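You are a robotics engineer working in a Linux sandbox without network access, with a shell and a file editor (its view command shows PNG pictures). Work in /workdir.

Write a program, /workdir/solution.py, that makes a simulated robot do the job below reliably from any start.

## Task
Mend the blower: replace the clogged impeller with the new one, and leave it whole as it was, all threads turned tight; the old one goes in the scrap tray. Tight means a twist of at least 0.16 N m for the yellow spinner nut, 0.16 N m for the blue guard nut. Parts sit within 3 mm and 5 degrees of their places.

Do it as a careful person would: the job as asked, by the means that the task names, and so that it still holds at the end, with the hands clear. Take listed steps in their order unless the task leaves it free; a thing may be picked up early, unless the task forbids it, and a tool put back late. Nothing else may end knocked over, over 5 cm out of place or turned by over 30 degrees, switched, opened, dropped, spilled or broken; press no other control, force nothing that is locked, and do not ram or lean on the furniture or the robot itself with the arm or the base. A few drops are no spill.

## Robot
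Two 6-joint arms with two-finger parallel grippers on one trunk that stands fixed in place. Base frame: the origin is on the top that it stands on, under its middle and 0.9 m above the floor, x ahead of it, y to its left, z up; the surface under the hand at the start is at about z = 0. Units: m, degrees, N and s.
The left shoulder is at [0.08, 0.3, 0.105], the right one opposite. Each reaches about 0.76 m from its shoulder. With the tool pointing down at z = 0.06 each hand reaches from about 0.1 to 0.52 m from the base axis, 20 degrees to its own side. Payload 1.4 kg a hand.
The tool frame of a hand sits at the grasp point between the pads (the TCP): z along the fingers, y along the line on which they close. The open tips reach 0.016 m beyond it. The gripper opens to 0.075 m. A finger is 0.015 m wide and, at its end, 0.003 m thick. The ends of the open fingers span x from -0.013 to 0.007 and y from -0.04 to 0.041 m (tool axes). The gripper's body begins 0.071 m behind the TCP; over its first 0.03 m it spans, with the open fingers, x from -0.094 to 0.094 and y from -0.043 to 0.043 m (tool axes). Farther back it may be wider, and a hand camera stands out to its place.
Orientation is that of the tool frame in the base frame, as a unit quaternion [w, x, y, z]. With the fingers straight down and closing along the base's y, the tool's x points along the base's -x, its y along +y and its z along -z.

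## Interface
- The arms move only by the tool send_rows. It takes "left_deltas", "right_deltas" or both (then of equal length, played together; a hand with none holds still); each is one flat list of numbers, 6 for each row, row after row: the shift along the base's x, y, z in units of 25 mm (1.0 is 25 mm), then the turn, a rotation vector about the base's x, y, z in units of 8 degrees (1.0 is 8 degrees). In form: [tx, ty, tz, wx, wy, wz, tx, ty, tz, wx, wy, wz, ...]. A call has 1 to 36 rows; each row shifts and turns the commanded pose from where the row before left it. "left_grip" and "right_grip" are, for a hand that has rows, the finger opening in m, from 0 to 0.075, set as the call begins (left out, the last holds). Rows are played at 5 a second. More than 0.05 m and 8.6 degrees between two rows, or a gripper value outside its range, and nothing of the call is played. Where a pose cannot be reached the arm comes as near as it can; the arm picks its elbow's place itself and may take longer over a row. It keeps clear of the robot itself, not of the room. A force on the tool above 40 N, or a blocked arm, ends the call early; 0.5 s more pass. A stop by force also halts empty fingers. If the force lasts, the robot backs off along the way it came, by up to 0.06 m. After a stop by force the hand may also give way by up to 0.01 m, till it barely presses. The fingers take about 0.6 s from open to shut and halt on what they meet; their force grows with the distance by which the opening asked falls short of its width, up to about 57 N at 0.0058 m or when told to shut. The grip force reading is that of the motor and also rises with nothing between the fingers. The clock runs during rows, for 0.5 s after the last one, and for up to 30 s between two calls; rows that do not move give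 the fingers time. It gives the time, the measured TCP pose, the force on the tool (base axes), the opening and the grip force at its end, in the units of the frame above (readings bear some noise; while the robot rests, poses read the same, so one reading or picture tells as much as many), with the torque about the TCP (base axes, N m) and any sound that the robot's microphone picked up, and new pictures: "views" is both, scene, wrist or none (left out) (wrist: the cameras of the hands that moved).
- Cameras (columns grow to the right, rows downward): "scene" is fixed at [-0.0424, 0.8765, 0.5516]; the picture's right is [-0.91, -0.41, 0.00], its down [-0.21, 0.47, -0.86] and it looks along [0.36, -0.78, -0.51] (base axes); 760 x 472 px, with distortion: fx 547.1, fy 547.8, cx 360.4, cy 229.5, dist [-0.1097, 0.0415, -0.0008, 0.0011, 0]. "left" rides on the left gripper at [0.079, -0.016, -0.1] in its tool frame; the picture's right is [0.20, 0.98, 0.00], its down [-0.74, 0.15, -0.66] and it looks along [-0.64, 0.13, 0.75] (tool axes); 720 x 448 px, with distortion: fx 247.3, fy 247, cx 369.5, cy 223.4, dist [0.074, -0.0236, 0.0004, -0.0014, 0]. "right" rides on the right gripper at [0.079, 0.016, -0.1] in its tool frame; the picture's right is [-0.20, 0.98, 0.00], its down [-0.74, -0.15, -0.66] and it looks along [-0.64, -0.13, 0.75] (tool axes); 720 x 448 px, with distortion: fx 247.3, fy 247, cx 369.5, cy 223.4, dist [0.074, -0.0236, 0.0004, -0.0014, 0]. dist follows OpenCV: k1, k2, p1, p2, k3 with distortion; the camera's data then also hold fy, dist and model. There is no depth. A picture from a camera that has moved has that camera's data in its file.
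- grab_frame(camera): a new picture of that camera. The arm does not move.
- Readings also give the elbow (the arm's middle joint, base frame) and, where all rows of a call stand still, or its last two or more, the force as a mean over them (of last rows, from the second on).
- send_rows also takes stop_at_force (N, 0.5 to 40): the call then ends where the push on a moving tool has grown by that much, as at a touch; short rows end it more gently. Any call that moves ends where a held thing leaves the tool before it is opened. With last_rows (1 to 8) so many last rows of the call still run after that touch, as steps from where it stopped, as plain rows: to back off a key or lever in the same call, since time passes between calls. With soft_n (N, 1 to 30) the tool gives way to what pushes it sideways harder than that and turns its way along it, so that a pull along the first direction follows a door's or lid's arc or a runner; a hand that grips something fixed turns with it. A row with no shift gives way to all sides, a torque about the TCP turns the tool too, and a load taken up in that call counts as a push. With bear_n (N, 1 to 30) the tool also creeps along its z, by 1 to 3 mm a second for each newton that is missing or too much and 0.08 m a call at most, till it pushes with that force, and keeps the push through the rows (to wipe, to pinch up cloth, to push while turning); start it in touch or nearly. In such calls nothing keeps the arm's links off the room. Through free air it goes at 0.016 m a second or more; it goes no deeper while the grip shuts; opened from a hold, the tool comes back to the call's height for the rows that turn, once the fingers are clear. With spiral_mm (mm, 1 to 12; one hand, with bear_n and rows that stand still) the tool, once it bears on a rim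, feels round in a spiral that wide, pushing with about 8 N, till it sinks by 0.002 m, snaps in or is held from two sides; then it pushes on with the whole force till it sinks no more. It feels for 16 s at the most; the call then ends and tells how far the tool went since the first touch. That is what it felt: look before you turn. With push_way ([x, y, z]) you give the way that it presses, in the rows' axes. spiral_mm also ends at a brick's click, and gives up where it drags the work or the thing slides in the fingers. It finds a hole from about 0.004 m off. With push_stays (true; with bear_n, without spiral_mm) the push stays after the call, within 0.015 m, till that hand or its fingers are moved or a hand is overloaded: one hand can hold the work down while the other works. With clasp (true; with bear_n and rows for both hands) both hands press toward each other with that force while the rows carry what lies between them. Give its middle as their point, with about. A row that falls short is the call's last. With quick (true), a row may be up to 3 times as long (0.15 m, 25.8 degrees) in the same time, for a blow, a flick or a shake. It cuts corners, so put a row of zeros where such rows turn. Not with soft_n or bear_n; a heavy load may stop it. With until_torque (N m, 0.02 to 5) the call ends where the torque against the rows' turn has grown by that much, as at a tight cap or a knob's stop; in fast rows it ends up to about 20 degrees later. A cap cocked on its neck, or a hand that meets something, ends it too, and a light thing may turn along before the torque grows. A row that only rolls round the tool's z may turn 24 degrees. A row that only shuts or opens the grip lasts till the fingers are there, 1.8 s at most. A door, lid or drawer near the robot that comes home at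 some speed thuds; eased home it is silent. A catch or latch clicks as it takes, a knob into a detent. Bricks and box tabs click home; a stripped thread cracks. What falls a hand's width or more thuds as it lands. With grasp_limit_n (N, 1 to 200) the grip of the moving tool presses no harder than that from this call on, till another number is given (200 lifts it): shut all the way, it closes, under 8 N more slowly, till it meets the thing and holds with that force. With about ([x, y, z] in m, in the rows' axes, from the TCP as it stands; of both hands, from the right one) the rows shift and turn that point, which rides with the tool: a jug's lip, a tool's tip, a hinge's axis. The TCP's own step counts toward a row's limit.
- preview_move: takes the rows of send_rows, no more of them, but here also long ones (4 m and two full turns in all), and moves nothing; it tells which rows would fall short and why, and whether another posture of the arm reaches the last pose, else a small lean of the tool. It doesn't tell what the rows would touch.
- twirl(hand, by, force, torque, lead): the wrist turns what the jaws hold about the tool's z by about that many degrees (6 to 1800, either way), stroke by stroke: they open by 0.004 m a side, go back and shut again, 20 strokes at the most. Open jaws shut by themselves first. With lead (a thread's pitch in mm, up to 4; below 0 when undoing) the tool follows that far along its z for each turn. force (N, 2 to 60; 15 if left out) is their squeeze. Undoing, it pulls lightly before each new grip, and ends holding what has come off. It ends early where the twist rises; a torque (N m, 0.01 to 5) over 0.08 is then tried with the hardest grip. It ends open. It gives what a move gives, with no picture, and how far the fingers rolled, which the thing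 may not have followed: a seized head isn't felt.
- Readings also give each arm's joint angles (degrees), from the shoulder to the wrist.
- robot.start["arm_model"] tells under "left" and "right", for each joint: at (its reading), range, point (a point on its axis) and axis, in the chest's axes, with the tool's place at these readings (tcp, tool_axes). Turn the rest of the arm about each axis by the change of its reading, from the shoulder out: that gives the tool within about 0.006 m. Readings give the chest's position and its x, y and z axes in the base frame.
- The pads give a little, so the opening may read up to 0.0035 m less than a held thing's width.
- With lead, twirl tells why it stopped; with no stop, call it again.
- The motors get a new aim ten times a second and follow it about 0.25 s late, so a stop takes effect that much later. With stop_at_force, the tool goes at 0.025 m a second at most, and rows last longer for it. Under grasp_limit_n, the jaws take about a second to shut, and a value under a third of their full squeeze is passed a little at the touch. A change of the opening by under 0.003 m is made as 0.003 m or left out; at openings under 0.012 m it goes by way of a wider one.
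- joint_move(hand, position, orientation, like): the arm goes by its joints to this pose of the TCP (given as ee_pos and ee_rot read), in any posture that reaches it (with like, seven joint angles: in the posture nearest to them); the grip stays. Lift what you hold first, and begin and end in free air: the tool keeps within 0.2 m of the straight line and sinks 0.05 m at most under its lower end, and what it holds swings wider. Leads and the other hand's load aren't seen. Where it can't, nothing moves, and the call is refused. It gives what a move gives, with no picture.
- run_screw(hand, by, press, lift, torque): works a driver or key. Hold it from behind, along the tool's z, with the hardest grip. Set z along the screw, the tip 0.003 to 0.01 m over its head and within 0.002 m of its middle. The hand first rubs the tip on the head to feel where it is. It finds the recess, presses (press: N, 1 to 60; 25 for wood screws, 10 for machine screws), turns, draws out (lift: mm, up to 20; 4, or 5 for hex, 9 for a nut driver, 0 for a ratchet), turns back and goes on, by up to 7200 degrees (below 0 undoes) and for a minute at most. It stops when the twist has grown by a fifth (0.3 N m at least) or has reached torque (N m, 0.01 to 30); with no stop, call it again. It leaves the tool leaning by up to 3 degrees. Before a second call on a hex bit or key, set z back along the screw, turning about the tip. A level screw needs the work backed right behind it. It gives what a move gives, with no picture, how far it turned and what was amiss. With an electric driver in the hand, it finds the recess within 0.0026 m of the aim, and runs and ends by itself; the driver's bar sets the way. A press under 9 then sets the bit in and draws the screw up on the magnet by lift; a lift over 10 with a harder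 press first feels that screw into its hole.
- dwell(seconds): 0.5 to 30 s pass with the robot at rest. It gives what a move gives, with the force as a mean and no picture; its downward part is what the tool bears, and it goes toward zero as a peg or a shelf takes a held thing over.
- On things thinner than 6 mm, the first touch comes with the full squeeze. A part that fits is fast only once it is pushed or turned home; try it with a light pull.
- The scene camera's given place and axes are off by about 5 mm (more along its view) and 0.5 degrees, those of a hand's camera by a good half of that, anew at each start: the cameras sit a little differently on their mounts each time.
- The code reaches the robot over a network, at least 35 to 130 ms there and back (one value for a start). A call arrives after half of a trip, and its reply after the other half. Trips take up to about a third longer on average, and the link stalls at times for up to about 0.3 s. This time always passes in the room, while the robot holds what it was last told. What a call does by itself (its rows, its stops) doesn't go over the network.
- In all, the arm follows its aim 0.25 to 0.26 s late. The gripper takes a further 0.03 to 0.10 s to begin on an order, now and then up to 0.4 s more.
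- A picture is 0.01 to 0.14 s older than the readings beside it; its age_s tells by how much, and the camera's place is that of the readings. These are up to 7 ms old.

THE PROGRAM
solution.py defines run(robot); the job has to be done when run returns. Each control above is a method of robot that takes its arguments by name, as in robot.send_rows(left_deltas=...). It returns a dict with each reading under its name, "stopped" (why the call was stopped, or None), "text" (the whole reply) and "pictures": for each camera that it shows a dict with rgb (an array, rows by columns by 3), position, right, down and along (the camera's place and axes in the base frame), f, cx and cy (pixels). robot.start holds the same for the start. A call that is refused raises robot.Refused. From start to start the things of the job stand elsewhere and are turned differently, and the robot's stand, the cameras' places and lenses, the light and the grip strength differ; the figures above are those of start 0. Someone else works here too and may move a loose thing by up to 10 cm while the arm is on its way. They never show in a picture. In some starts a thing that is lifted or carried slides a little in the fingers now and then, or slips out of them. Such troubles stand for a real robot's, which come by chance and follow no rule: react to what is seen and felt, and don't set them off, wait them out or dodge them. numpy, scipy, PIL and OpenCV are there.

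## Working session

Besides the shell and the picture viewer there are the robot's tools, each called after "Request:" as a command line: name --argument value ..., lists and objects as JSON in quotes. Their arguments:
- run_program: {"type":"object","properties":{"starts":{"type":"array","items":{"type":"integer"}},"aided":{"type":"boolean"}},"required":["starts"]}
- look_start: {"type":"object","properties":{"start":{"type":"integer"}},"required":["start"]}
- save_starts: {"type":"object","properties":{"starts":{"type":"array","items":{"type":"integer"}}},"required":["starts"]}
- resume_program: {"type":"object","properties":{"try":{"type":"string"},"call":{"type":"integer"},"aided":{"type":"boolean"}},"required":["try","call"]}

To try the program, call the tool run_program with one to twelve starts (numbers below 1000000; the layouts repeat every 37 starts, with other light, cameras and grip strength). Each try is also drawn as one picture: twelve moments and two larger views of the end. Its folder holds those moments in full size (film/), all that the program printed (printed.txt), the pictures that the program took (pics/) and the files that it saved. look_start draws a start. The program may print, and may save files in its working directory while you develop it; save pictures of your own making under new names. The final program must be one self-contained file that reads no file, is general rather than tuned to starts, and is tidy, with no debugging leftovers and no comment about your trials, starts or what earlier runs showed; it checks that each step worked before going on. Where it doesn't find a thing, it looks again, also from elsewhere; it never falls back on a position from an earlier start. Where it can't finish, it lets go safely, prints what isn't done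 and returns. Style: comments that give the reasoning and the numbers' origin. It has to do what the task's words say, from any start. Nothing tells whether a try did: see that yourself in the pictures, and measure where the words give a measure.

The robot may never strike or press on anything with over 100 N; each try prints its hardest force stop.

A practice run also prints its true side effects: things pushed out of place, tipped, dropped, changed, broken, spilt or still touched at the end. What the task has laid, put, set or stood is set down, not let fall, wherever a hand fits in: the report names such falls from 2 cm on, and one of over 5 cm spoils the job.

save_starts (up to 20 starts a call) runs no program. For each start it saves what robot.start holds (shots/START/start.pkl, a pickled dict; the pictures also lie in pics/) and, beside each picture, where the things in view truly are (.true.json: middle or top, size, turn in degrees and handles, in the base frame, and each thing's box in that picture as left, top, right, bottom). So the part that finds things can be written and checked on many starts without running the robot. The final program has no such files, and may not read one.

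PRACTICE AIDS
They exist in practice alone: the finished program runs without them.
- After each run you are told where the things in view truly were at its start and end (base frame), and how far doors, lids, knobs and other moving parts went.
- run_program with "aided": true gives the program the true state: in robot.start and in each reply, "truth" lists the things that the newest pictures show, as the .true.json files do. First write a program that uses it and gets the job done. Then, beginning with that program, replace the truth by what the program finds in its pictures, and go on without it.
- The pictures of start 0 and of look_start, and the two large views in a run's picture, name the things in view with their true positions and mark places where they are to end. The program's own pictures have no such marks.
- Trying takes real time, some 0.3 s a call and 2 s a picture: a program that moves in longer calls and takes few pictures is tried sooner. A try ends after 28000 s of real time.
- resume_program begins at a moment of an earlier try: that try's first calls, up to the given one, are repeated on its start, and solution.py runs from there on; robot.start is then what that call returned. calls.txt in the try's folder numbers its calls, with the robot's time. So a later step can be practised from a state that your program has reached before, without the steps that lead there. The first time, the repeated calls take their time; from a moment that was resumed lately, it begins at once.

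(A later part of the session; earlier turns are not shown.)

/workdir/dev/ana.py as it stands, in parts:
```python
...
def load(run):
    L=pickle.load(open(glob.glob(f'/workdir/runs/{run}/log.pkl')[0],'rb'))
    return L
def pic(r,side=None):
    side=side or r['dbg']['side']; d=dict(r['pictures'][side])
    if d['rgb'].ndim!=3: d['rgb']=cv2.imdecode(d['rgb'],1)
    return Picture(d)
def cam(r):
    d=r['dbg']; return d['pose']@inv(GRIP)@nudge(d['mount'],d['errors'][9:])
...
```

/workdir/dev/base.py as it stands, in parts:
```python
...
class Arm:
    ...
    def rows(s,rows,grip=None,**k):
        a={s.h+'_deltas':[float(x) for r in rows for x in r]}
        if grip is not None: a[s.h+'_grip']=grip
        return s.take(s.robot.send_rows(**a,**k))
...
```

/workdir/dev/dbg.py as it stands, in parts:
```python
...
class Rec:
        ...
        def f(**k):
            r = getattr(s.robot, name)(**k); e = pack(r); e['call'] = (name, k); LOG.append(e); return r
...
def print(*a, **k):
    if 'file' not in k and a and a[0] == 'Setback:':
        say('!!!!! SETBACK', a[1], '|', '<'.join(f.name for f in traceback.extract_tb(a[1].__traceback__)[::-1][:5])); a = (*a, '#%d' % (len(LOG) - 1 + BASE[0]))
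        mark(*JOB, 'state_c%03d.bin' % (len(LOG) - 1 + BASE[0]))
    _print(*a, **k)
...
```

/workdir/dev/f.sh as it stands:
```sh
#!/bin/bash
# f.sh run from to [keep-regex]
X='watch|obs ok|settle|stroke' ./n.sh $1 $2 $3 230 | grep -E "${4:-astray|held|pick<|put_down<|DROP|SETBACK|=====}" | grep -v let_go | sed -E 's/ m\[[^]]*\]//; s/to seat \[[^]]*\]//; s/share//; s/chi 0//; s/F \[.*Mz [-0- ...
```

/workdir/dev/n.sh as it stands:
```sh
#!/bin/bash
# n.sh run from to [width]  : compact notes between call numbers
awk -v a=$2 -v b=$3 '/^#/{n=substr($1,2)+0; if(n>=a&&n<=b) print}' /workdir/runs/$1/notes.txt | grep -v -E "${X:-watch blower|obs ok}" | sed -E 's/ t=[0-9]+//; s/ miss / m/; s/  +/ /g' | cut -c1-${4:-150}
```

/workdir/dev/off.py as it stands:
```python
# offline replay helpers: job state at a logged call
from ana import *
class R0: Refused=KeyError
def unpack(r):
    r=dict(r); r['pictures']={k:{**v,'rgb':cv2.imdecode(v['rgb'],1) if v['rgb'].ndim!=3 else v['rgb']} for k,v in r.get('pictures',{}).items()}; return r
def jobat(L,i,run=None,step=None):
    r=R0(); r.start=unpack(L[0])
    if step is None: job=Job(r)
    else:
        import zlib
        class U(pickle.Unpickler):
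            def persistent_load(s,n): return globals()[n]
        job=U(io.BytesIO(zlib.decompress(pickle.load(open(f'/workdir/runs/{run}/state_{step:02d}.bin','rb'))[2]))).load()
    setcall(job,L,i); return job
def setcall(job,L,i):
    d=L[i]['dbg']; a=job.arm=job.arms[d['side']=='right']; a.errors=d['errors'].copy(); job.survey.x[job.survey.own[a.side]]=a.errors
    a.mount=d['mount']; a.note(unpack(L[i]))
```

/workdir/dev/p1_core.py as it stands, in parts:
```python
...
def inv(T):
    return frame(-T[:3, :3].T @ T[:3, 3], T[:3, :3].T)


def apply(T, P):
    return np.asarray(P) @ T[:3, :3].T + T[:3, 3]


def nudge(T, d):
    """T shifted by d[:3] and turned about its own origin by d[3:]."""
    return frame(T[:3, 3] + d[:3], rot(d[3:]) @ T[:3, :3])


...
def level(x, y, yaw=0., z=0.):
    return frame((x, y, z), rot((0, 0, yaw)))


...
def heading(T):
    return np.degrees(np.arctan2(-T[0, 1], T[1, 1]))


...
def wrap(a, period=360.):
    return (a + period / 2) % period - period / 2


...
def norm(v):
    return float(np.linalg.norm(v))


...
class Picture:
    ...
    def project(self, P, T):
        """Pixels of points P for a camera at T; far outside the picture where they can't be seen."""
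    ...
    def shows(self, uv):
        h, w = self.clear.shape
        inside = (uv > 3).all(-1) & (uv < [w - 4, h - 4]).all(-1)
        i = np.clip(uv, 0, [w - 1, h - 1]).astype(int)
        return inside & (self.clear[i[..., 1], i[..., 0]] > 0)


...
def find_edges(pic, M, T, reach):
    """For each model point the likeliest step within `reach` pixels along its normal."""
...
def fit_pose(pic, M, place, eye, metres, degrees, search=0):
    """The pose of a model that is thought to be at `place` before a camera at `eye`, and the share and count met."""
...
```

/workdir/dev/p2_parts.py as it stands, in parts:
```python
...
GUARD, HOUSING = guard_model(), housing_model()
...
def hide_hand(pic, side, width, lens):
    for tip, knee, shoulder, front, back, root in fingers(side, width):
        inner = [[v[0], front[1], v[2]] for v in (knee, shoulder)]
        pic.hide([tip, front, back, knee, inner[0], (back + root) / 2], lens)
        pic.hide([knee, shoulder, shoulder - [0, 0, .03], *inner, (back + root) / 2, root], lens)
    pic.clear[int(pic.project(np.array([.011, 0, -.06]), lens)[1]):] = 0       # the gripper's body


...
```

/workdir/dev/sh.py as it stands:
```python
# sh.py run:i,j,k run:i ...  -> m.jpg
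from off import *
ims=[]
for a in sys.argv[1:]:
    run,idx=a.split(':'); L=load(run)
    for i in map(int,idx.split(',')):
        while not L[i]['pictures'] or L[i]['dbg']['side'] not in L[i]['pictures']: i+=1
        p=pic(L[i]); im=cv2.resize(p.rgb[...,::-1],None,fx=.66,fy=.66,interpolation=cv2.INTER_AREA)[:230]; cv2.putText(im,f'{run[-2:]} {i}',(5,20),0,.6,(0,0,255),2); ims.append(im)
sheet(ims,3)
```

View /workdir/dev/m.jpg

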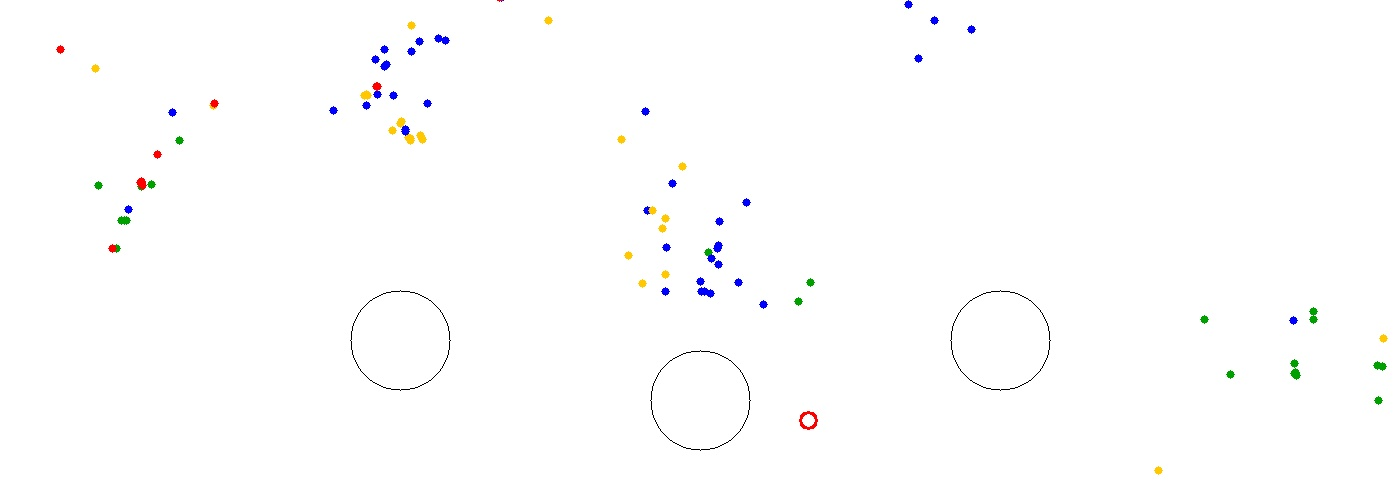

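```bash
cd /workdir/dev; X='settle<' ./n.sh 031_start39 200 216 200 | cut -c1-175; python3 sh.py 031_start39:204,206,213; W=150 ./f.sh 031_start44 190 290 | head -50
```

```text
#200 lift<pick r [302.1 -118.4 128.2] y-63 l20 m[1.5 0.2 -0.8 -0.4 0.1 0.2] F [-1.2 -0.1 -2.1] Mz 0.03 w23.0 
#201 lift<pick r [300.0 -117.8 164.3] y-63 l20 m[-0.7 0.8 -1.7 -0.2 0.6 0.1] F [0.9 -0.2 0.0] Mz 0.01 w23.0 P 
#201 held share 0.71 n 50 [1.1 -1.1 1.2 0.3 0.4 -0.0] to seat [3.5 4.6 85.7 2.5 -9.3 48.0] tilt 9.3 est-truth [0.9 2.4 0.3] yaw -63/-111 tilt 9
#202 travel<free_spot r [300.3 -116.9 197.8] y-63 l23 m[0.3 0.9 -2.2 -0.2 0.6 0.3] F [-1.7 -0.9 -3.2] Mz 0.00 w23.0 
#203 travel<free_spot r [-72.8 -458.5 200.1] y-130 l19 m[0.1 0.4 0.1 0.4 -0.1 -0.1] F [-0.4 -0.5 -1.0] Mz 0.01 w23.0 P 
#204 travel<park r [-70.2 -457.1 69.4] y-130 l19 m[2.7 1.9 -0.7 0.3 -0.2 0.2] F [-0.7 0.0 -0.6] Mz 0.02 w23.0 P 
#204 held share 0.86 n 60 [1.3 -0.9 0.8 0.2 0.2 -0.0] to seat [-369.6 -338.0 -9.6 0.4 -0.3 -18.5] tilt 0.5 est-truth [-10.2 -3.7 7.4] yaw -130/-178 tilt 2
#205 put_down<park r [-70.0 -458.2 50.4] y-130 l20 m[3.1 1.1 10.5 0.2 -0.3 0.2] F [0.5 0.2 -0.2] Mz -0.01 w23.0 right hand out of reach, approached as far as the arm can: row 
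#206 lower<put_down r [-70.0 -458.2 50.4] y-130 l20 m[-0.0 -0.0 2.0 0.0 0.0 -0.0] F [0.8 0.6 -0.6] Mz 0.00 w23.0 
#207 lower<put_down r [-70.0 -458.2 50.3] y-130 l20 m[-0.0 -0.0 3.9 0.0 0.0 -0.0] F [-1.0 -0.4 0.1] Mz 0.01 w23.0 
#208 lower<put_down r [-70.0 -458.1 50.3] y-130 l20 m[-0.0 0.1 5.9 0.1 -0.1 0.0] F [1.4 -0.6 -0.3] Mz -0.01 w23.0 
#209 lower<put_down r [-70.0 -458.1 50.3] y-130 l20 m[-0.0 0.1 7.9 0.1 -0.1 0.0] F [0.1 0.1 0.3] Mz -0.03 w23.0 
#210 lower<put_down r [-69.9 -458.1 50.3] y-130 l20 m[0.1 0.2 9.9 0.1 -0.2 0.0] F [-0.2 -0.1 -0.3] Mz 0.00 w23.0 
#210 !!!!! SETBACK the clogged impeller did not come to rest where it should | put_down<park<bring_out<fish_out<retrieve
#211 back_off<back_off r [-71.7 -456.9 210.0] y-130 l20 m[-1.9 1.3 10.0 -0.0 0.2 -0.3] F [1.2 0.0 -2.3] Mz -0.04 w23.0 
#212 travel<free_spot r [-75.3 -721.8 208.7] y-108 l23 m[-2.5 -1.2 8.7 -0.2 0.2 -0.2] F [-0.1 4.0 -1.5] Mz 0.03 w23.0 P 
#213 travel<park r [-76.0 -720.4 79.9] y-108 l20 m[-3.2 0.2 9.9 -0.0 0.3 -0.1] F [-0.3 0.0 1.0] Mz 0.00 w23.0 P 
#213 held share 0.87 n 61 [1.3 -0.9 0.6 0.2 0.2 -0.0] to seat [-375.8 -601.2 1.0 0.0 0.2 3.4] tilt 0.2 est-truth [-7.1 -4.7 9.0] yaw -108/-156 tilt 2
#214 put_down<park r [-73.7 -721.4 49.2] y-107 l20 m[-0.8 -0.7 9.2 -0.1 0.2 0.0] F [-0.4 -0.7 0.2] Mz 0.00 w23.0 
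#215 lower<put_down r [-73.6 -720.6 46.8] y-107 l20 m[-0.7 0.1 8.8 -0.1 0.2 0.1] F [-0.2 0.2 0.0] Mz 0.02 w23.0 
#215 !!!!! SETBACK the clogged impeller did not come to rest where it should | put_down<park<retrieve<attempt
#216 back_off<back_off r [-75.3 -719.5 208.3] y-108 l23 m[-1.7 1.1 8.3 -0.2 -0.0 -0.2] F [1.2 4.9 -4.5] Mz 0.03 w23.0 
#192 held  0.90 n 27 [-1.3 0.3 -0.7 -0.1 -0.5 0.0]  tilt 0.2 e [-0.8 -1.5 -2.1] yaw -42/54 tilt 2
#195 travel<park l [412.4 224.7 80.5] y-12 l3  w0.0 P heard: thud | stopped in row 5 (left hand): the held thing left the tool; the commanded pose is 
#195 !!!!! SETBACK the yellow nut left the fingers | send<send<line<travel<park
#198 astray yellow nut [456.6 242.3 16.0 180.0 8.0] 0.50 e [-1.4 1.3 0.0] yaw 8/108 tilt 180
#200 astray yellow nut [455.3 240.1 16.0 180.0 14.0] 0.63 e [-2.7 -0.9 0.0] yaw 14/108 tilt 180
#203 astray follow True [456.5 242.4 13.2 180.0 24.0] e [-1.5 1.4 -2.8] yaw 24/108 tilt 180
#206 astray follow True [456.3 242.5 12.9 180.0 22.0] e [-1.7 1.5 -3.1] yaw 22/108 tilt 180
#211 held  0.54 n 30 [-0.7 2.2 0.7 0.3 0.0 0.0]  tilt 179.8 e [-1.0 3.8 -3.1] yaw 22/109 tilt 180
#214 put_down<roll l [126.0 594.1 26.7] y17 l32  w24.0 
#226 astray yellow nut [118.1 590.5 13.0 90.0 8.0] 0.51 e [-5.9 3.6 1.0] yaw 8/-75 tilt 90
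#229 astray yellow nut None 0.00 
#232 astray yellow nut [136.7 595.2 13.0 90.0 -160.0] 0.45 e [-2.8 4.4 1.0] yaw -160/-75 tilt 90
#233 astray follow True [118.3 589.0 12.9 90.0 6.0] e [-5.8 1.8 0.9] yaw 6/-75 tilt 90
#236 astray follow True [118.6 589.0 12.9 90.0 10.0] e [-5.5 2.4 0.9] yaw 10/-75 tilt 90
#242 held  0.23 n 12 [-2.1 0.1 -1.8 0.1 -1.4 -0.0]  tilt 89.9 e [-3.8 2.6 0.6] yaw 8/-81 tilt 90
#244 put_down<roll l [125.6 594.2 23.2] y17 l38  w23.4 
#257 astray yellow nut [126.5 595.1 16.0 180.0 -2.0] 0.54 e [-2.5 6.1 0.0] yaw -2/-140 tilt 180
#260 astray yellow nut None 0.00 
#263 astray yellow nut [127.1 593.0 16.0 180.0 14.0] 0.64 e [-1.9 4.0 0.0] yaw 14/-140 tilt 180
#266 astray follow True [127.3 595.7 20.0 180.0 14.0] e [-1.7 6.7 4.0] yaw 14/-140 tilt 180
#270 astray follow True [128.0 595.6 19.8 180.0 10.0] e [-1.0 6.6 3.8] yaw 10/-140 tilt 180
#276 held  0.48 n 27 [-2.0 3.6 -30.8 12.2 4.8 -0.2]  tilt 179.7 e [-1.9 5.0 3.4] yaw 10/-139 tilt 180
#279 put_down<roll l [125.1 594.4 26.4] y17 l32  w24.3 
```

View /workdir/dev/m.jpg

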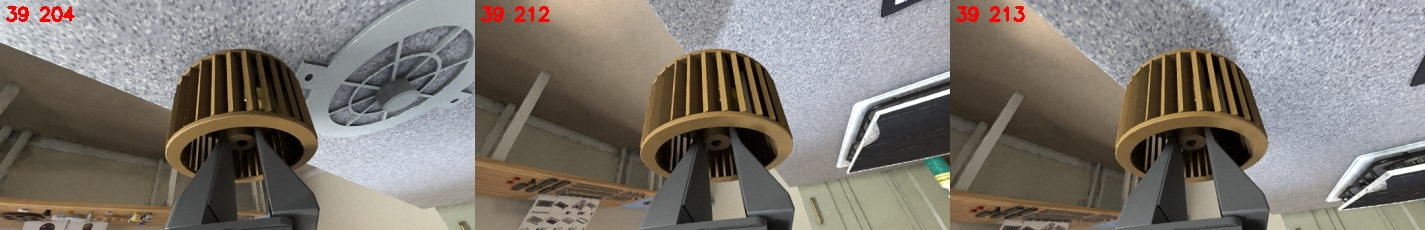

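```bash
cd /workdir/dev; grep -h "out of reach" ../runs/0[23]*/notes.txt | sed -E 's/^#[0-9]+ t=[0-9]+ //; s/miss.*w[0-9.]+ //; s/(left|right) hand out of reach, approached as far as the arm can//' | cut -c1-200 | sort | uniq | head -20; python3 - <<'E'
import pickle,glob
s=pickle.load(open(sorted(glob.glob('/workdir/shots/*/start.pkl'))[0],'rb'))
print(s['arm_model']['right']['range'], s['arm_model']['right']['point'])
E
```

```text
!!!!! SETBACK a pose on the way is out of reach | steps<line<travel<approach<pick
put_down<park r [-70.0 -458.2 50.4] y-130 l20  : row 3 (row 3: the arm would meet the robot's body; short by 0.008 m and 0.0 degrees)
travel<approach r [101.8 -186.5 76.8] y148 l30 P : row 13 (row 13: the arm would meet the robot's body; short by 0.005 m and 2.0 degrees)
travel<approach r [102.4 -185.5 72.2] y148 l12 P : row 1 (row 1: the arm would meet the robot's body; short by 0.036 m and 0.0 degrees)
travel<approach r [102.5 -186.2 76.5] y147 l29 P : row 13 (row 13: the arm would meet the robot's body; short by 0.005 m and 2.0 degrees)
travel<approach r [102.7 -186.8 76.0] y146 l30 P : row 13 (row 13: the arm would meet the robot's body; short by 0.005 m and 2.0 degrees)
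travel<approach r [103.6 -186.1 76.6] y150 l30 P : row 13 (row 13: the arm would meet the robot's body; short by 0.005 m and 2.0 degrees)
travel<approach r [104.1 -186.9 76.7] y148 l30 P : row 13 (row 13: the arm would meet the robot's body; short by 0.004 m and 2.0 degrees)
travel<approach r [104.2 -187.0 76.3] y146 l30 P : row 13 (row 13: the arm would meet the robot's body; short by 0.004 m and 2.0 degrees)
travel<approach r [104.4 -187.3 76.7] y146 l30 P : row 13 (row 13: the arm would meet the robot's body; short by 0.004 m and 2.0 degrees)
travel<approach r [104.6 -186.8 76.8] y146 l30 P : row 13 (row 13: the arm would meet the robot's body; short by 0.004 m and 2.0 degrees)
travel<approach r [105.9 -186.0 71.5] y148 l12 P : row 9 (row 9: the arm would meet the robot's body; short by 0.002 m and 5.0 degrees)
travel<park r [-18.9 -109.2 81.6] y172 l3 P : row 5 (row 5: the arm would meet the robot's body; short by 0.011 m and 1.0 degrees)
travel<park r [-19.0 -108.2 78.7] y172 l3 P : row 5 (row 5: the arm would meet the robot's body; short by 0.012 m and 1.0 degrees)
travel<park r [-19.0 -108.3 82.0] y172 l3 P : row 5 (row 5: the arm would meet the robot's body; short by 0.014 m and 2.0 degrees)
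travel<park r [-20.9 -108.0 82.8] y172 l3 P : row 5 (row 5: the arm would meet the robot's body; short by 0.013 m and 2.0 degrees)
travel<rest l [138.4 564.8 210.7] y73 l11  : row 6 (row 6: joint 4 at its end (1 is at the shoulder); short by 0.008 m and 3.0 degrees)
[[-148.0, 173.0], [-88.0, 118.0], [0.0, 0.0], [2.0, 175.0], [-88.0, 88.0], [2.0, 178.0], [-118.0, 118.0]] [[0.06, -0.3, -0.0409], [0.08, -0.2999, 0.0], [0.08, -0.2999, 0.0], [0.1912, -0.2994, 0.2395], [0.442, -0.2983, 0.2663], [0.4812, -0.2982, 0.1921], [0.4415, -0.2983, 0.157]]
```

```bash
cd /workdir/dev; W=150 ./f.sh 031_start44 279 460 "astray y|put_down<roll|held" | grep -v "None" | head -40; python3 sh.py 031_start44:213,222,226,242,244,252,257,276,279
```

```text
#279 put_down<roll l [125.1 594.4 26.4] y17 l32  w24.3 
#293 astray yellow nut [117.9 588.0 13.0 90.0 8.0] 0.54 e [-6.1 4.1 1.0] yaw 8/103 tilt 90
#299 astray yellow nut [137.7 591.7 13.0 90.0 -162.0] 0.46 e [-1.9 4.3 1.0] yaw -162/103 tilt 90
#310 held  0.23 n 10 [18.0 0.1 -21.6 0.1 -3.4 0.0]  tilt 89.9 e [-3.7 2.5 1.5] yaw 8/102 tilt 91
#312 put_down<roll l [126.0 593.0 24.0] y17 l38  w23.7 
#325 astray yellow nut [121.5 593.3 16.0 180.0 -0.0] 0.61 e [-2.5 6.3 -0.0] yaw -0/173 tilt 180
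#336 held  0.56 n 32 [0.1 -0.3 3.1 -0.8 -0.7 -0.0]  tilt 179.2 e [-2.5 7.1 3.9] yaw 26/174 tilt 179
#339 put_down<roll l [125.3 591.7 26.5] y18 l32  w24.6 
#354 astray yellow nut [118.7 587.5 13.0 90.0 10.0] 0.53 e [-5.4 3.9 1.0] yaw 10/107 tilt 90
#360 astray yellow nut [137.6 592.8 13.0 90.0 -160.0] 0.46 e [-2.0 5.1 1.0] yaw -160/107 tilt 90
#371 held  0.62 n 16 [-2.5 -0.2 14.7 -0.4 6.3 0.0]  tilt 89.8 e [-4.1 3.4 1.7] yaw 10/101 tilt 89
#373 put_down<roll l [124.4 594.2 24.2] y17 l38  w23.4 
#386 astray yellow nut [125.0 595.7 16.0 180.0 0.0] 0.57 e [-2.0 5.7 0.0] yaw -0/131 tilt 180
#392 astray yellow nut [125.6 593.4 16.0 180.0 -2.0] 0.64 e [-1.4 3.4 0.0] yaw -2/131 tilt 180
#405 held  0.39 n 22 [-1.8 3.4 -29.1 11.7 3.9 -0.2]  tilt 179.8 e [-2.0 5.1 3.8] yaw 8/131 tilt 180
#408 put_down<roll l [125.0 591.3 28.0] y17 l32  w24.6 
#423 astray yellow nut [118.7 588.7 13.0 90.0 8.0] 0.54 e [-5.4 3.8 1.0] yaw 8/102 tilt 90
#429 astray yellow nut [137.4 593.0 13.0 90.0 -160.0] 0.45 e [-2.1 4.2 1.0] yaw -160/102 tilt 90
#440 held  0.54 n 14 [-0.5 0.1 9.2 0.1 4.5 -0.0]  tilt 89.5 e [-5.3 2.8 1.3] yaw 8/99 tilt 89
#442 put_down<roll l [124.1 594.7 24.4] y17 l38  w23.4 
#456 astray yellow nut [119.4 601.3 16.0 180.0 6.0] 0.60 e [-3.6 6.3 0.0] yaw 6/43 tilt 180
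```

View /workdir/dev/m.jpg

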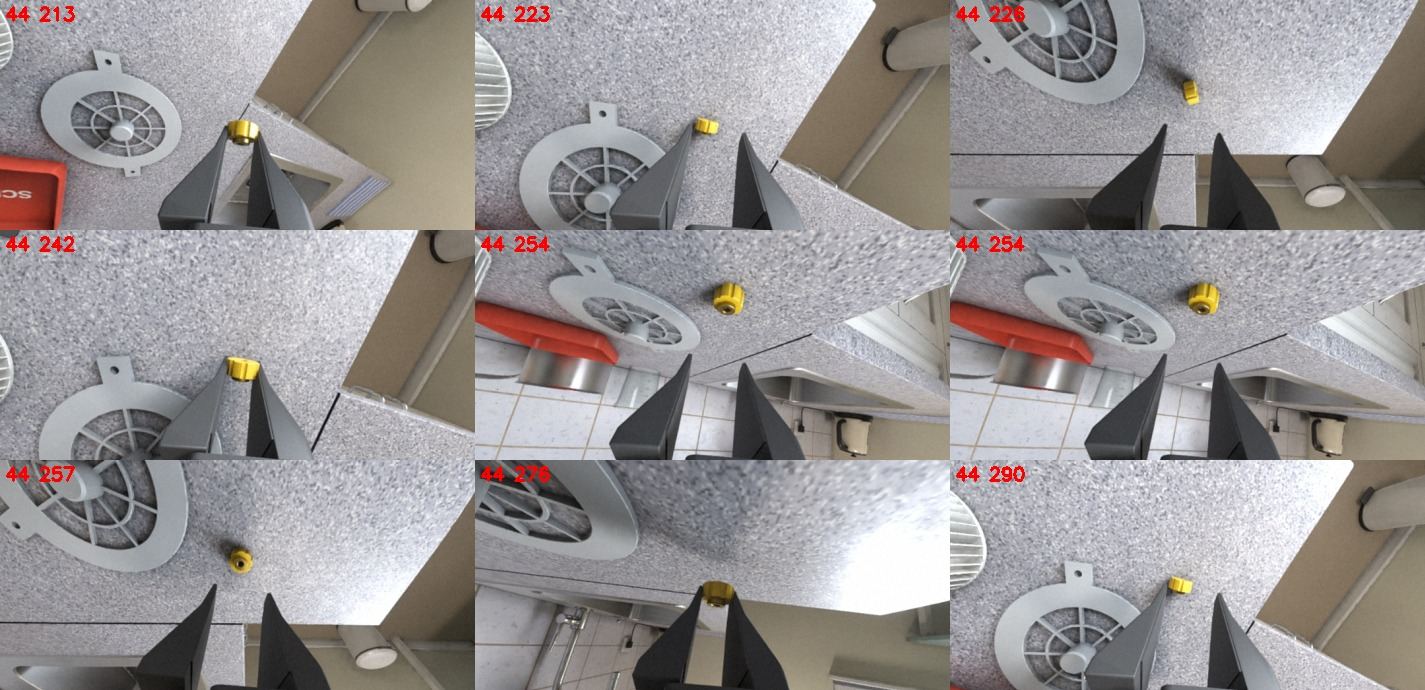

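```bash
cd /workdir/dev; mkdir -p bak4; cp p[1-4]_*.py bak4/; cat > gturn.py <<'E'
from off import *
from multiprocessing import Pool
def one(run):
    out=[]
    try: L=load(run)
    except Exception: return out
    job=None
    for i,r in enumerate(L):
        d=r.get('dbg')
        if not d or d['side'] not in r['pictures'] or d['load']=='guard' or i<12: continue
        t=[t for t in r.get('truth',[]) if 'inlet' in t['name'] and 'centre' in t and t.get('tilt')==0]
        if not t or (t[0]['centre'][2]>.05 and i%5): continue
        t=t[0]; p=pic(r); C=cam(r)
        hide_hand(p,d['side'],r[d['side']+'_gripper_width'],nudge(d['mount'],d['errors'][9:]))
        if d['load']: continue
        P=level(*t['centre'][:2],t['yaw'],t['centre'][2]-.012)
        if p.shows(p.project(apply(P,GUARD[:,:3]),C)).mean()<.45 or norm(P[:3,3]-C[:3,3])>.42: continue
        place,share,met=fit_pose(p,GUARD,P,C,.008,3,30)
        if share<.55 or abs(wrap(heading(place)-t['yaw'],180))>4: continue
        T=inv(place)@C; rows=[]
        for a in (0,45,90,135):
            _,_,vis,found,w=find_edges(p,GUARD,level(0,0,a)@T,2); rows.append((w[found].sum(),vis.sum()))
        out.append((run,i,t['centre'][2]>.05,np.array(rows)))
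    return out
if __name__=='__main__':
    runs=[f.split('/')[3] for f in sorted(glob.glob('/workdir/runs/031*/log.pkl')+glob.glob('/workdir/runs/02[5-8]*/log.pkl'))]
    R=sum(Pool(4).map(one,runs),[]); pickle.dump(R,open('gturn.pkl','wb'))
    for on in (False,True):
        S=[r for r in R if r[2]==on]; print('on blower' if on else 'counter',len(S))
        for c in (0,.2,.3,.4,.5,.6,.7):
            m=np.array([(lambda s:s[0]-s[1:].max())(r[3][:,0]-c*r[3][:,1]) for r in S]); print(c,(m<0).sum(),np.percentile(m,[0,1,5,25,50]).round(1))
E
nproc; time python3 gturn.py
```

```text
2
counter 205
0 21 [-2.7 -2.2 -1.4  4.6  6.6]
0.2 11 [-2.3 -1.8  0.1  4.5  7.5]
0.3 11 [-2.3 -1.8  0.1  4.5  7.3]
0.4 15 [-2.3 -1.8 -0.8  4.2  6.8]
0.5 16 [-3.1 -2.5 -1.5  3.5  6.2]
0.6 26 [-5.5 -4.8 -1.8  2.8  5.9]
0.7 35 [-7.9 -7.2 -2.4  2.5  5.4]
on blower 158
0 41 [-5.  -3.8 -3.  -0.1  2.9]
0.2 37 [-3.2 -2.2 -1.7  0.1  3.6]
0.3 36 [-3.7 -2.9 -1.7  0.6  3.6]
0.4 37 [-5.2 -4.3 -2.8  0.5  3.2]
0.5 40 [-6.8 -5.7 -4.  -0.   3.1]
0.6 41 [-8.6 -7.3 -5.3 -0.3  2.9]
0.7 45 [-10.4  -9.   -6.5  -0.6   1.7]
real	0m23.056s
user	0m42.307s
sys	0m2.303s
```

```bash
cd /workdir/dev; python3 - <<'E'
s=open('gturn.py').read()
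s=s.replace("rows.append((w[found].sum(),vis.sum()))","rows.append((w[found].sum(),vis.sum(),*[ears(p,level(0,0,a)@T,k) for k in (4,6,9)]))")
s=s.replace("def one(run):",'''def ears(pic,T,k):
    P=np.array([[(s*x,y,.004),(s*.082,y,.004)] for s in(-1,1) for x in(.091,.095,.101,.106) for y in(-.009,-.006,.006,.009)])
    u=pic.project(P,T); u=np.round(u[pic.shows(u).all(1)]).astype(int)
    ear,rim=np.moveaxis(pic.smooth[u[...,1],u[...,0]].mean(2),1,0)
    return (1-np.clip(np.abs(ear-rim)/k,0,2)).sum()
def one(run):''')
s=s.replace("for c in (0,.2,.3,.4,.5,.6,.7):","for c,j,w in [(c,j,w) for c in (0,) for j in (2,3,4) for w in (.5,1,3)]:").replace("r[3][:,0]-c*r[3][:,1]","r[3][:,0]-c*r[3][:,1]+w*r[3][:,j]").replace("print(c,","print(c,j,w,")
open('gturn.py','w').write(s)
E
time python3 gturn.py
```

```text
counter 205
0 2 0.5 12 [-6.5 -1.6 -0.2  9.  14. ]
0 2 1 23 [-18.2  -9.   -4.2  11.8  20.1]
0 2 3 27 [-65.  -51.  -37.2  24.6  46. ]
0 3 0.5 4 [-3.3 -0.3  2.3 11.3 16.3]
0 3 1 3 [-11.8   0.1   3.7  16.5  26.1]
0 3 3 14 [-45.6 -15.8  -6.2  36.5  63. ]
0 4 0.5 2 [-2.1  1.   4.7 14.  18.4]
0 4 1 3 [-3.9  0.3  8.2 20.5 29.6]
0 4 3 4 [-20.3  -9.3  22.4  45.   73.7]
on blower 158
0 2 0.5 75 [-13.  -10.6  -6.2  -1.9   1.3]
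0 2 1 82 [-28.1 -25.1 -13.7  -5.9  -0.4]
0 2 3 89 [-89.3 -82.6 -45.8 -27.   -4. ]
0 3 0.5 69 [-12.7 -10.4  -6.   -2.    2.5]
0 3 1 74 [-27.6 -24.5 -13.7  -5.6   1.7]
0 3 3 78 [-87.2 -81.2 -41.8 -21.8   0.5]
0 4 0.5 66 [-12.1 -10.   -5.7  -1.5   4.1]
0 4 1 66 [-26.2 -23.  -13.6  -4.7   4.5]
0 4 3 73 [-83.1 -76.6 -43.7 -19.    6.1]
real	0m23.711s
user	0m44.341s
sys	0m1.555s
```

```bash
cd /workdir/dev; sed -i 's/for k in (4,6,9)/for k in (9,12,16)/; s/for c in (0,) for j in (2,3,4) for w in (.5,1,3)/for c in (0,.2) for j in (2,3,4) for w in (.5,1)/; s/for on in (False,True)/for on in (False,)/' gturn.py; python3 gturn.py
```

```text
counter 205
0 2 0.5 2 [-2.1  1.   4.7 14.  18.4]
0 2 1 3 [-3.9  0.3  8.2 20.5 29.6]
0 3 0.5 2 [-3.4  2.2  4.7 14.9 18.6]
0 3 1 2 [-5.9  2.6  9.1 22.7 29.5]
0 4 0.5 3 [-5.4  0.   4.5 14.9 18.6]
0 4 1 3 [-9.9  0.   9.4 22.5 29.3]
0.2 2 0.5 3 [-2.1  0.1  4.5 12.5 18.3]
0.2 2 1 3 [-6.3  0.2  8.  19.3 29.7]
0.2 3 0.5 2 [-3.4  1.5  5.3 13.7 18.2]
0.2 3 1 2 [-5.9  0.9  9.2 20.7 29.4]
0.2 4 0.5 2 [-5.4  2.9  4.8 14.  18. ]
0.2 4 1 2 [-9.9  1.   9.1 21.5 27.7]
```

```bash
cd /workdir/dev; sed -i "s/if not t or (t\[0\]\['centre'\]\[2\]>.05 and i%5): continue/if not t or t[0]['centre'][2]<.05 or any('blue' in b['name'] and b.get('centre',[0,0,0])[2]>.11 for b in r['truth']): continue/; s/for on in (False,)/for on in (True,)/; s/for c in (0,.2) for j in (2,3,4)/for c in (0,) for j in (3,)/" gturn.py; python3 gturn.py; python3 - <<'E'
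import pickle,numpy as np
R=pickle.load(open('/workdir/dev/gturn.pkl','rb'))
for r in R:
    s=r[3][:,0]+r[3][:,3]
    if s[0]-s[1:].max()<4: print(r[0],r[1],s.round(1))
E
```

```text
on blower 441
0 3 0.5 39 [-3.8 -2.9 -0.8  6.1 11.8]
0 3 1 75 [-8.3 -7.1 -4.4  5.2 18.9]
026_start24 146 [233.5 195.5 192.8 231.5]
026_start24 178 [154.8 156.7 134.7 151.1]
026_start24 181 [233.3 197.  193.8 230.1]
026_start24 213 [154.9 155.8 134.9 151.7]
026_start24 216 [229.3 192.1 190.2 229.1]
026_start24 248 [155.5 157.1 135.7 152. ]
026_start24 251 [230.5 196.4 193.3 230. ]
026_start24 283 [150.2 155.9 132.5 148.1]
026_start24 286 [230.7 196.5 192.5 230.2]
026_start24 318 [155.7 159.2 135.5 148.4]
026_start24 353 [151.4 156.2 133.4 149.1]
026_start24 356 [227.9 195.7 189.9 225.9]
026_start24 382 [79.5 81.9 69.9 69.3]
026_start24 388 [151.6 158.  133.2 148.9]
026_start24 391 [234.  196.  193.7 231.3]
026_start24 424 [153.5 158.1 135.2 147.6]
026_start24 427 [231.9 197.4 192.7 230.3]
026_start24 453 [78.3 84.  72.8 70.3]
026_start24 459 [156.5 162.9 136.5 150.2]
026_start24 462 [232.  196.4 193.5 229.3]
026_start24 494 [156.  156.8 136.1 149.4]
026_start24 497 [232.6 194.2 193.8 229.2]
026_start24 529 [152.2 154.  133.2 148.3]
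026_start24 532 [234.3 194.  195.7 233.1]
026_start24 558 [78.6 86.1 74.8 71. ]
026_start24 564 [151.7 151.3 132.8 146. ]
026_start24 567 [230.5 193.9 194.8 228.4]
026_start24 573 [192.1 165.7 150.7 188.6]
026_start24 593 [74.7 81.8 74.8 67.9]
026_start24 599 [154.9 159.3 136.1 149.3]
026_start24 602 [230.2 193.8 194.7 231.2]
026_start24 634 [150.2 152.7 131.2 142.9]
026_start24 637 [230.2 195.5 197.  231.7]
026_start24 643 [189.8 162.4 148.7 186. ]
026_start24 669 [153.  157.4 133.5 146.5]
026_start24 672 [227.3 191.5 193.2 228.2]
026_start24 698 [78.5 85.7 74.4 71.2]
026_start24 705 [153.3 154.3 133.2 146.8]
026_start24 708 [227.8 195.5 197.3 229.7]
026_start24 734 [78.8 85.6 75.9 71. ]
026_start24 740 [154.4 156.6 134.3 147.7]
026_start24 743 [226.2 194.8 197.1 228.6]
026_start24 769 [75.7 82.5 75.3 69.8]
026_start24 775 [151.6 155.3 133.6 148.9]
026_start24 778 [225.5 193.8 196.3 229.9]
026_start24 804 [78.6 86.9 75.2 72.1]
026_start24 810 [152.  155.  132.8 145.6]
026_start24 813 [226.6 193.3 197.4 227.9]
026_start24 839 [79.8 85.8 71.4 71.5]
026_start24 845 [151.9 155.  132.2 146.9]
026_start24 848 [224.9 193.7 199.  225.3]
026_start24 874 [77.1 81.1 78.8 72.2]
026_start24 880 [152.4 155.8 134.9 147.9]
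026_start24 883 [223.2 193.9 197.  226.6]
026_start24 909 [78.2 85.2 72.4 72.8]
026_start24 915 [149.5 152.1 131.4 146.2]
026_start24 918 [224.6 190.8 198.7 225.1]
026_start24 944 [83.8 88.5 74.  74.1]
026_start24 950 [150.5 152.6 132.  146.9]
026_start24 953 [224.8 188.6 197.  225. ]
026_start24 979 [81.  85.4 76.9 73.2]
026_start24 986 [164.2 161.5 147.3 157. ]
026_start24 989 [225.6 188.7 198.2 226. ]
026_start24 1015 [85.2 89.6 76.7 75.8]
026_start24 1021 [153.8 153.5 132.6 148.3]
026_start24 1024 [221.2 185.9 195.  222.6]
026_start24 1050 [82.3 82.4 75.5 74.3]
026_start24 1056 [151.5 151.9 133.2 148.5]
026_start24 1059 [220.1 187.9 193.  220.8]
026_start24 1085 [79.7 84.4 72.2 71.8]
026_start24 1091 [153.1 153.1 134.6 146.3]
026_start24 1094 [218.8 186.8 193.5 220.3]
026_start24 1120 [84.1 87.7 77.9 77.1]
026_start24 1126 [153.  152.7 133.3 149.9]
026_start24 1129 [218.2 187.5 193.1 220.1]
026_start24 1155 [90.  91.9 81.7 78.9]
026_start24 1161 [155.3 154.9 136.1 151.6]
026_start24 1164 [218.3 186.7 193.  218.5]
026_start24 1190 [85.6 88.7 80.8 77.8]
026_start24 1196 [156.1 155.9 136.6 151.5]
026_start24 1199 [214.3 179.  188.4 212.4]
026_start24 1225 [85.4 90.7 80.9 78. ]
026_start24 1231 [158.7 157.9 137.1 153. ]
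026_start24 1234 [211.7 177.1 185.8 209.6]
026_start24 1260 [83.2 90.  79.8 77. ]
026_start24 1267 [169.8 167.3 144.2 162.7]
026_start24 1296 [80.8 88.3 76.2 73.8]
026_start24 1302 [160.2 159.3 137.6 152.3]
026_start24 1331 [88.4 91.3 82.4 79.6]
026_start24 1337 [157.5 158.3 135.6 152.9]
026_start24 1366 [93.3 93.8 86.6 83.1]
026_start24 1372 [159.2 160.5 138.  152.3]
026_start24 1375 [212.8 174.8 186.9 209. ]
026_start24 1401 [93.1 94.5 87.1 84.1]
026_start24 1407 [158.3 157.7 135.9 150.8]
026_start24 1410 [208.6 172.8 183.3 205.5]
026_start24 1436 [88.5 88.2 83.  79.2]
026_start24 1442 [156.1 159.4 135.6 152.4]
026_start24 1471 [91.7 94.9 86.4 83.3]
026_start24 1477 [158.5 162.8 138.3 152.2]
026_start24 1506 [84.1 91.8 81.4 76.5]
026_start24 1512 [162.6 165.8 140.3 159. ]
026_start24 1541 [95.5 97.5 85.7 83.3]
026_start24 1548 [177.6 174.1 151.4 172.2]
026_start24 1577 [88.3 92.8 84.5 81.1]
026_start24 1583 [158.6 161.7 135.7 154.9]
```

```bash
cd /workdir/dev; python3 - <<'E'
import pickle,numpy as np
R=[r for r in pickle.load(open('/workdir/dev/gturn.pkl','rb')) if r[0]!='026_start24']
print(len(R), np.percentile([r[3][0,3] for r in R],[0,2,10,50]).round(1), np.percentile([r[3][1:,3].max() for r in R],[0,10,50,90,100]).round(1))
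for r in R:
    if r[3][0,3]<2: print(r[0],r[1],r[3][:,3].round(1))
E
```

```text
31 [-7.6 -4.9 -1.   4. ] [-16.  -15.   -8.3  -2.7   0. ]
026_start32 123 [  0.3 -32.   -8.3 -16. ]
026_start32 124 [  1.5 -31.1  -8.6 -14.9]
026_start35 123 [  0.9 -32.  -19.8  -7. ]
026_start35 124 [  0.1 -32.  -25.3  -6. ]
031_start39 126 [ -1.4 -16.  -22.  -32. ]
031_start42 134 [  1.4 -10.  -19.2 -32. ]
031_start44 119 [ -1.  -32.  -12.2 -12. ]
031_start46 133 [ -7.6  -8.1 -12.7 -27.6]
031_start49 134 [ -3.  -31.5 -13.1  -8. ]
031_start49 459 [  0.  -28.  -26.7  -4.5]
```

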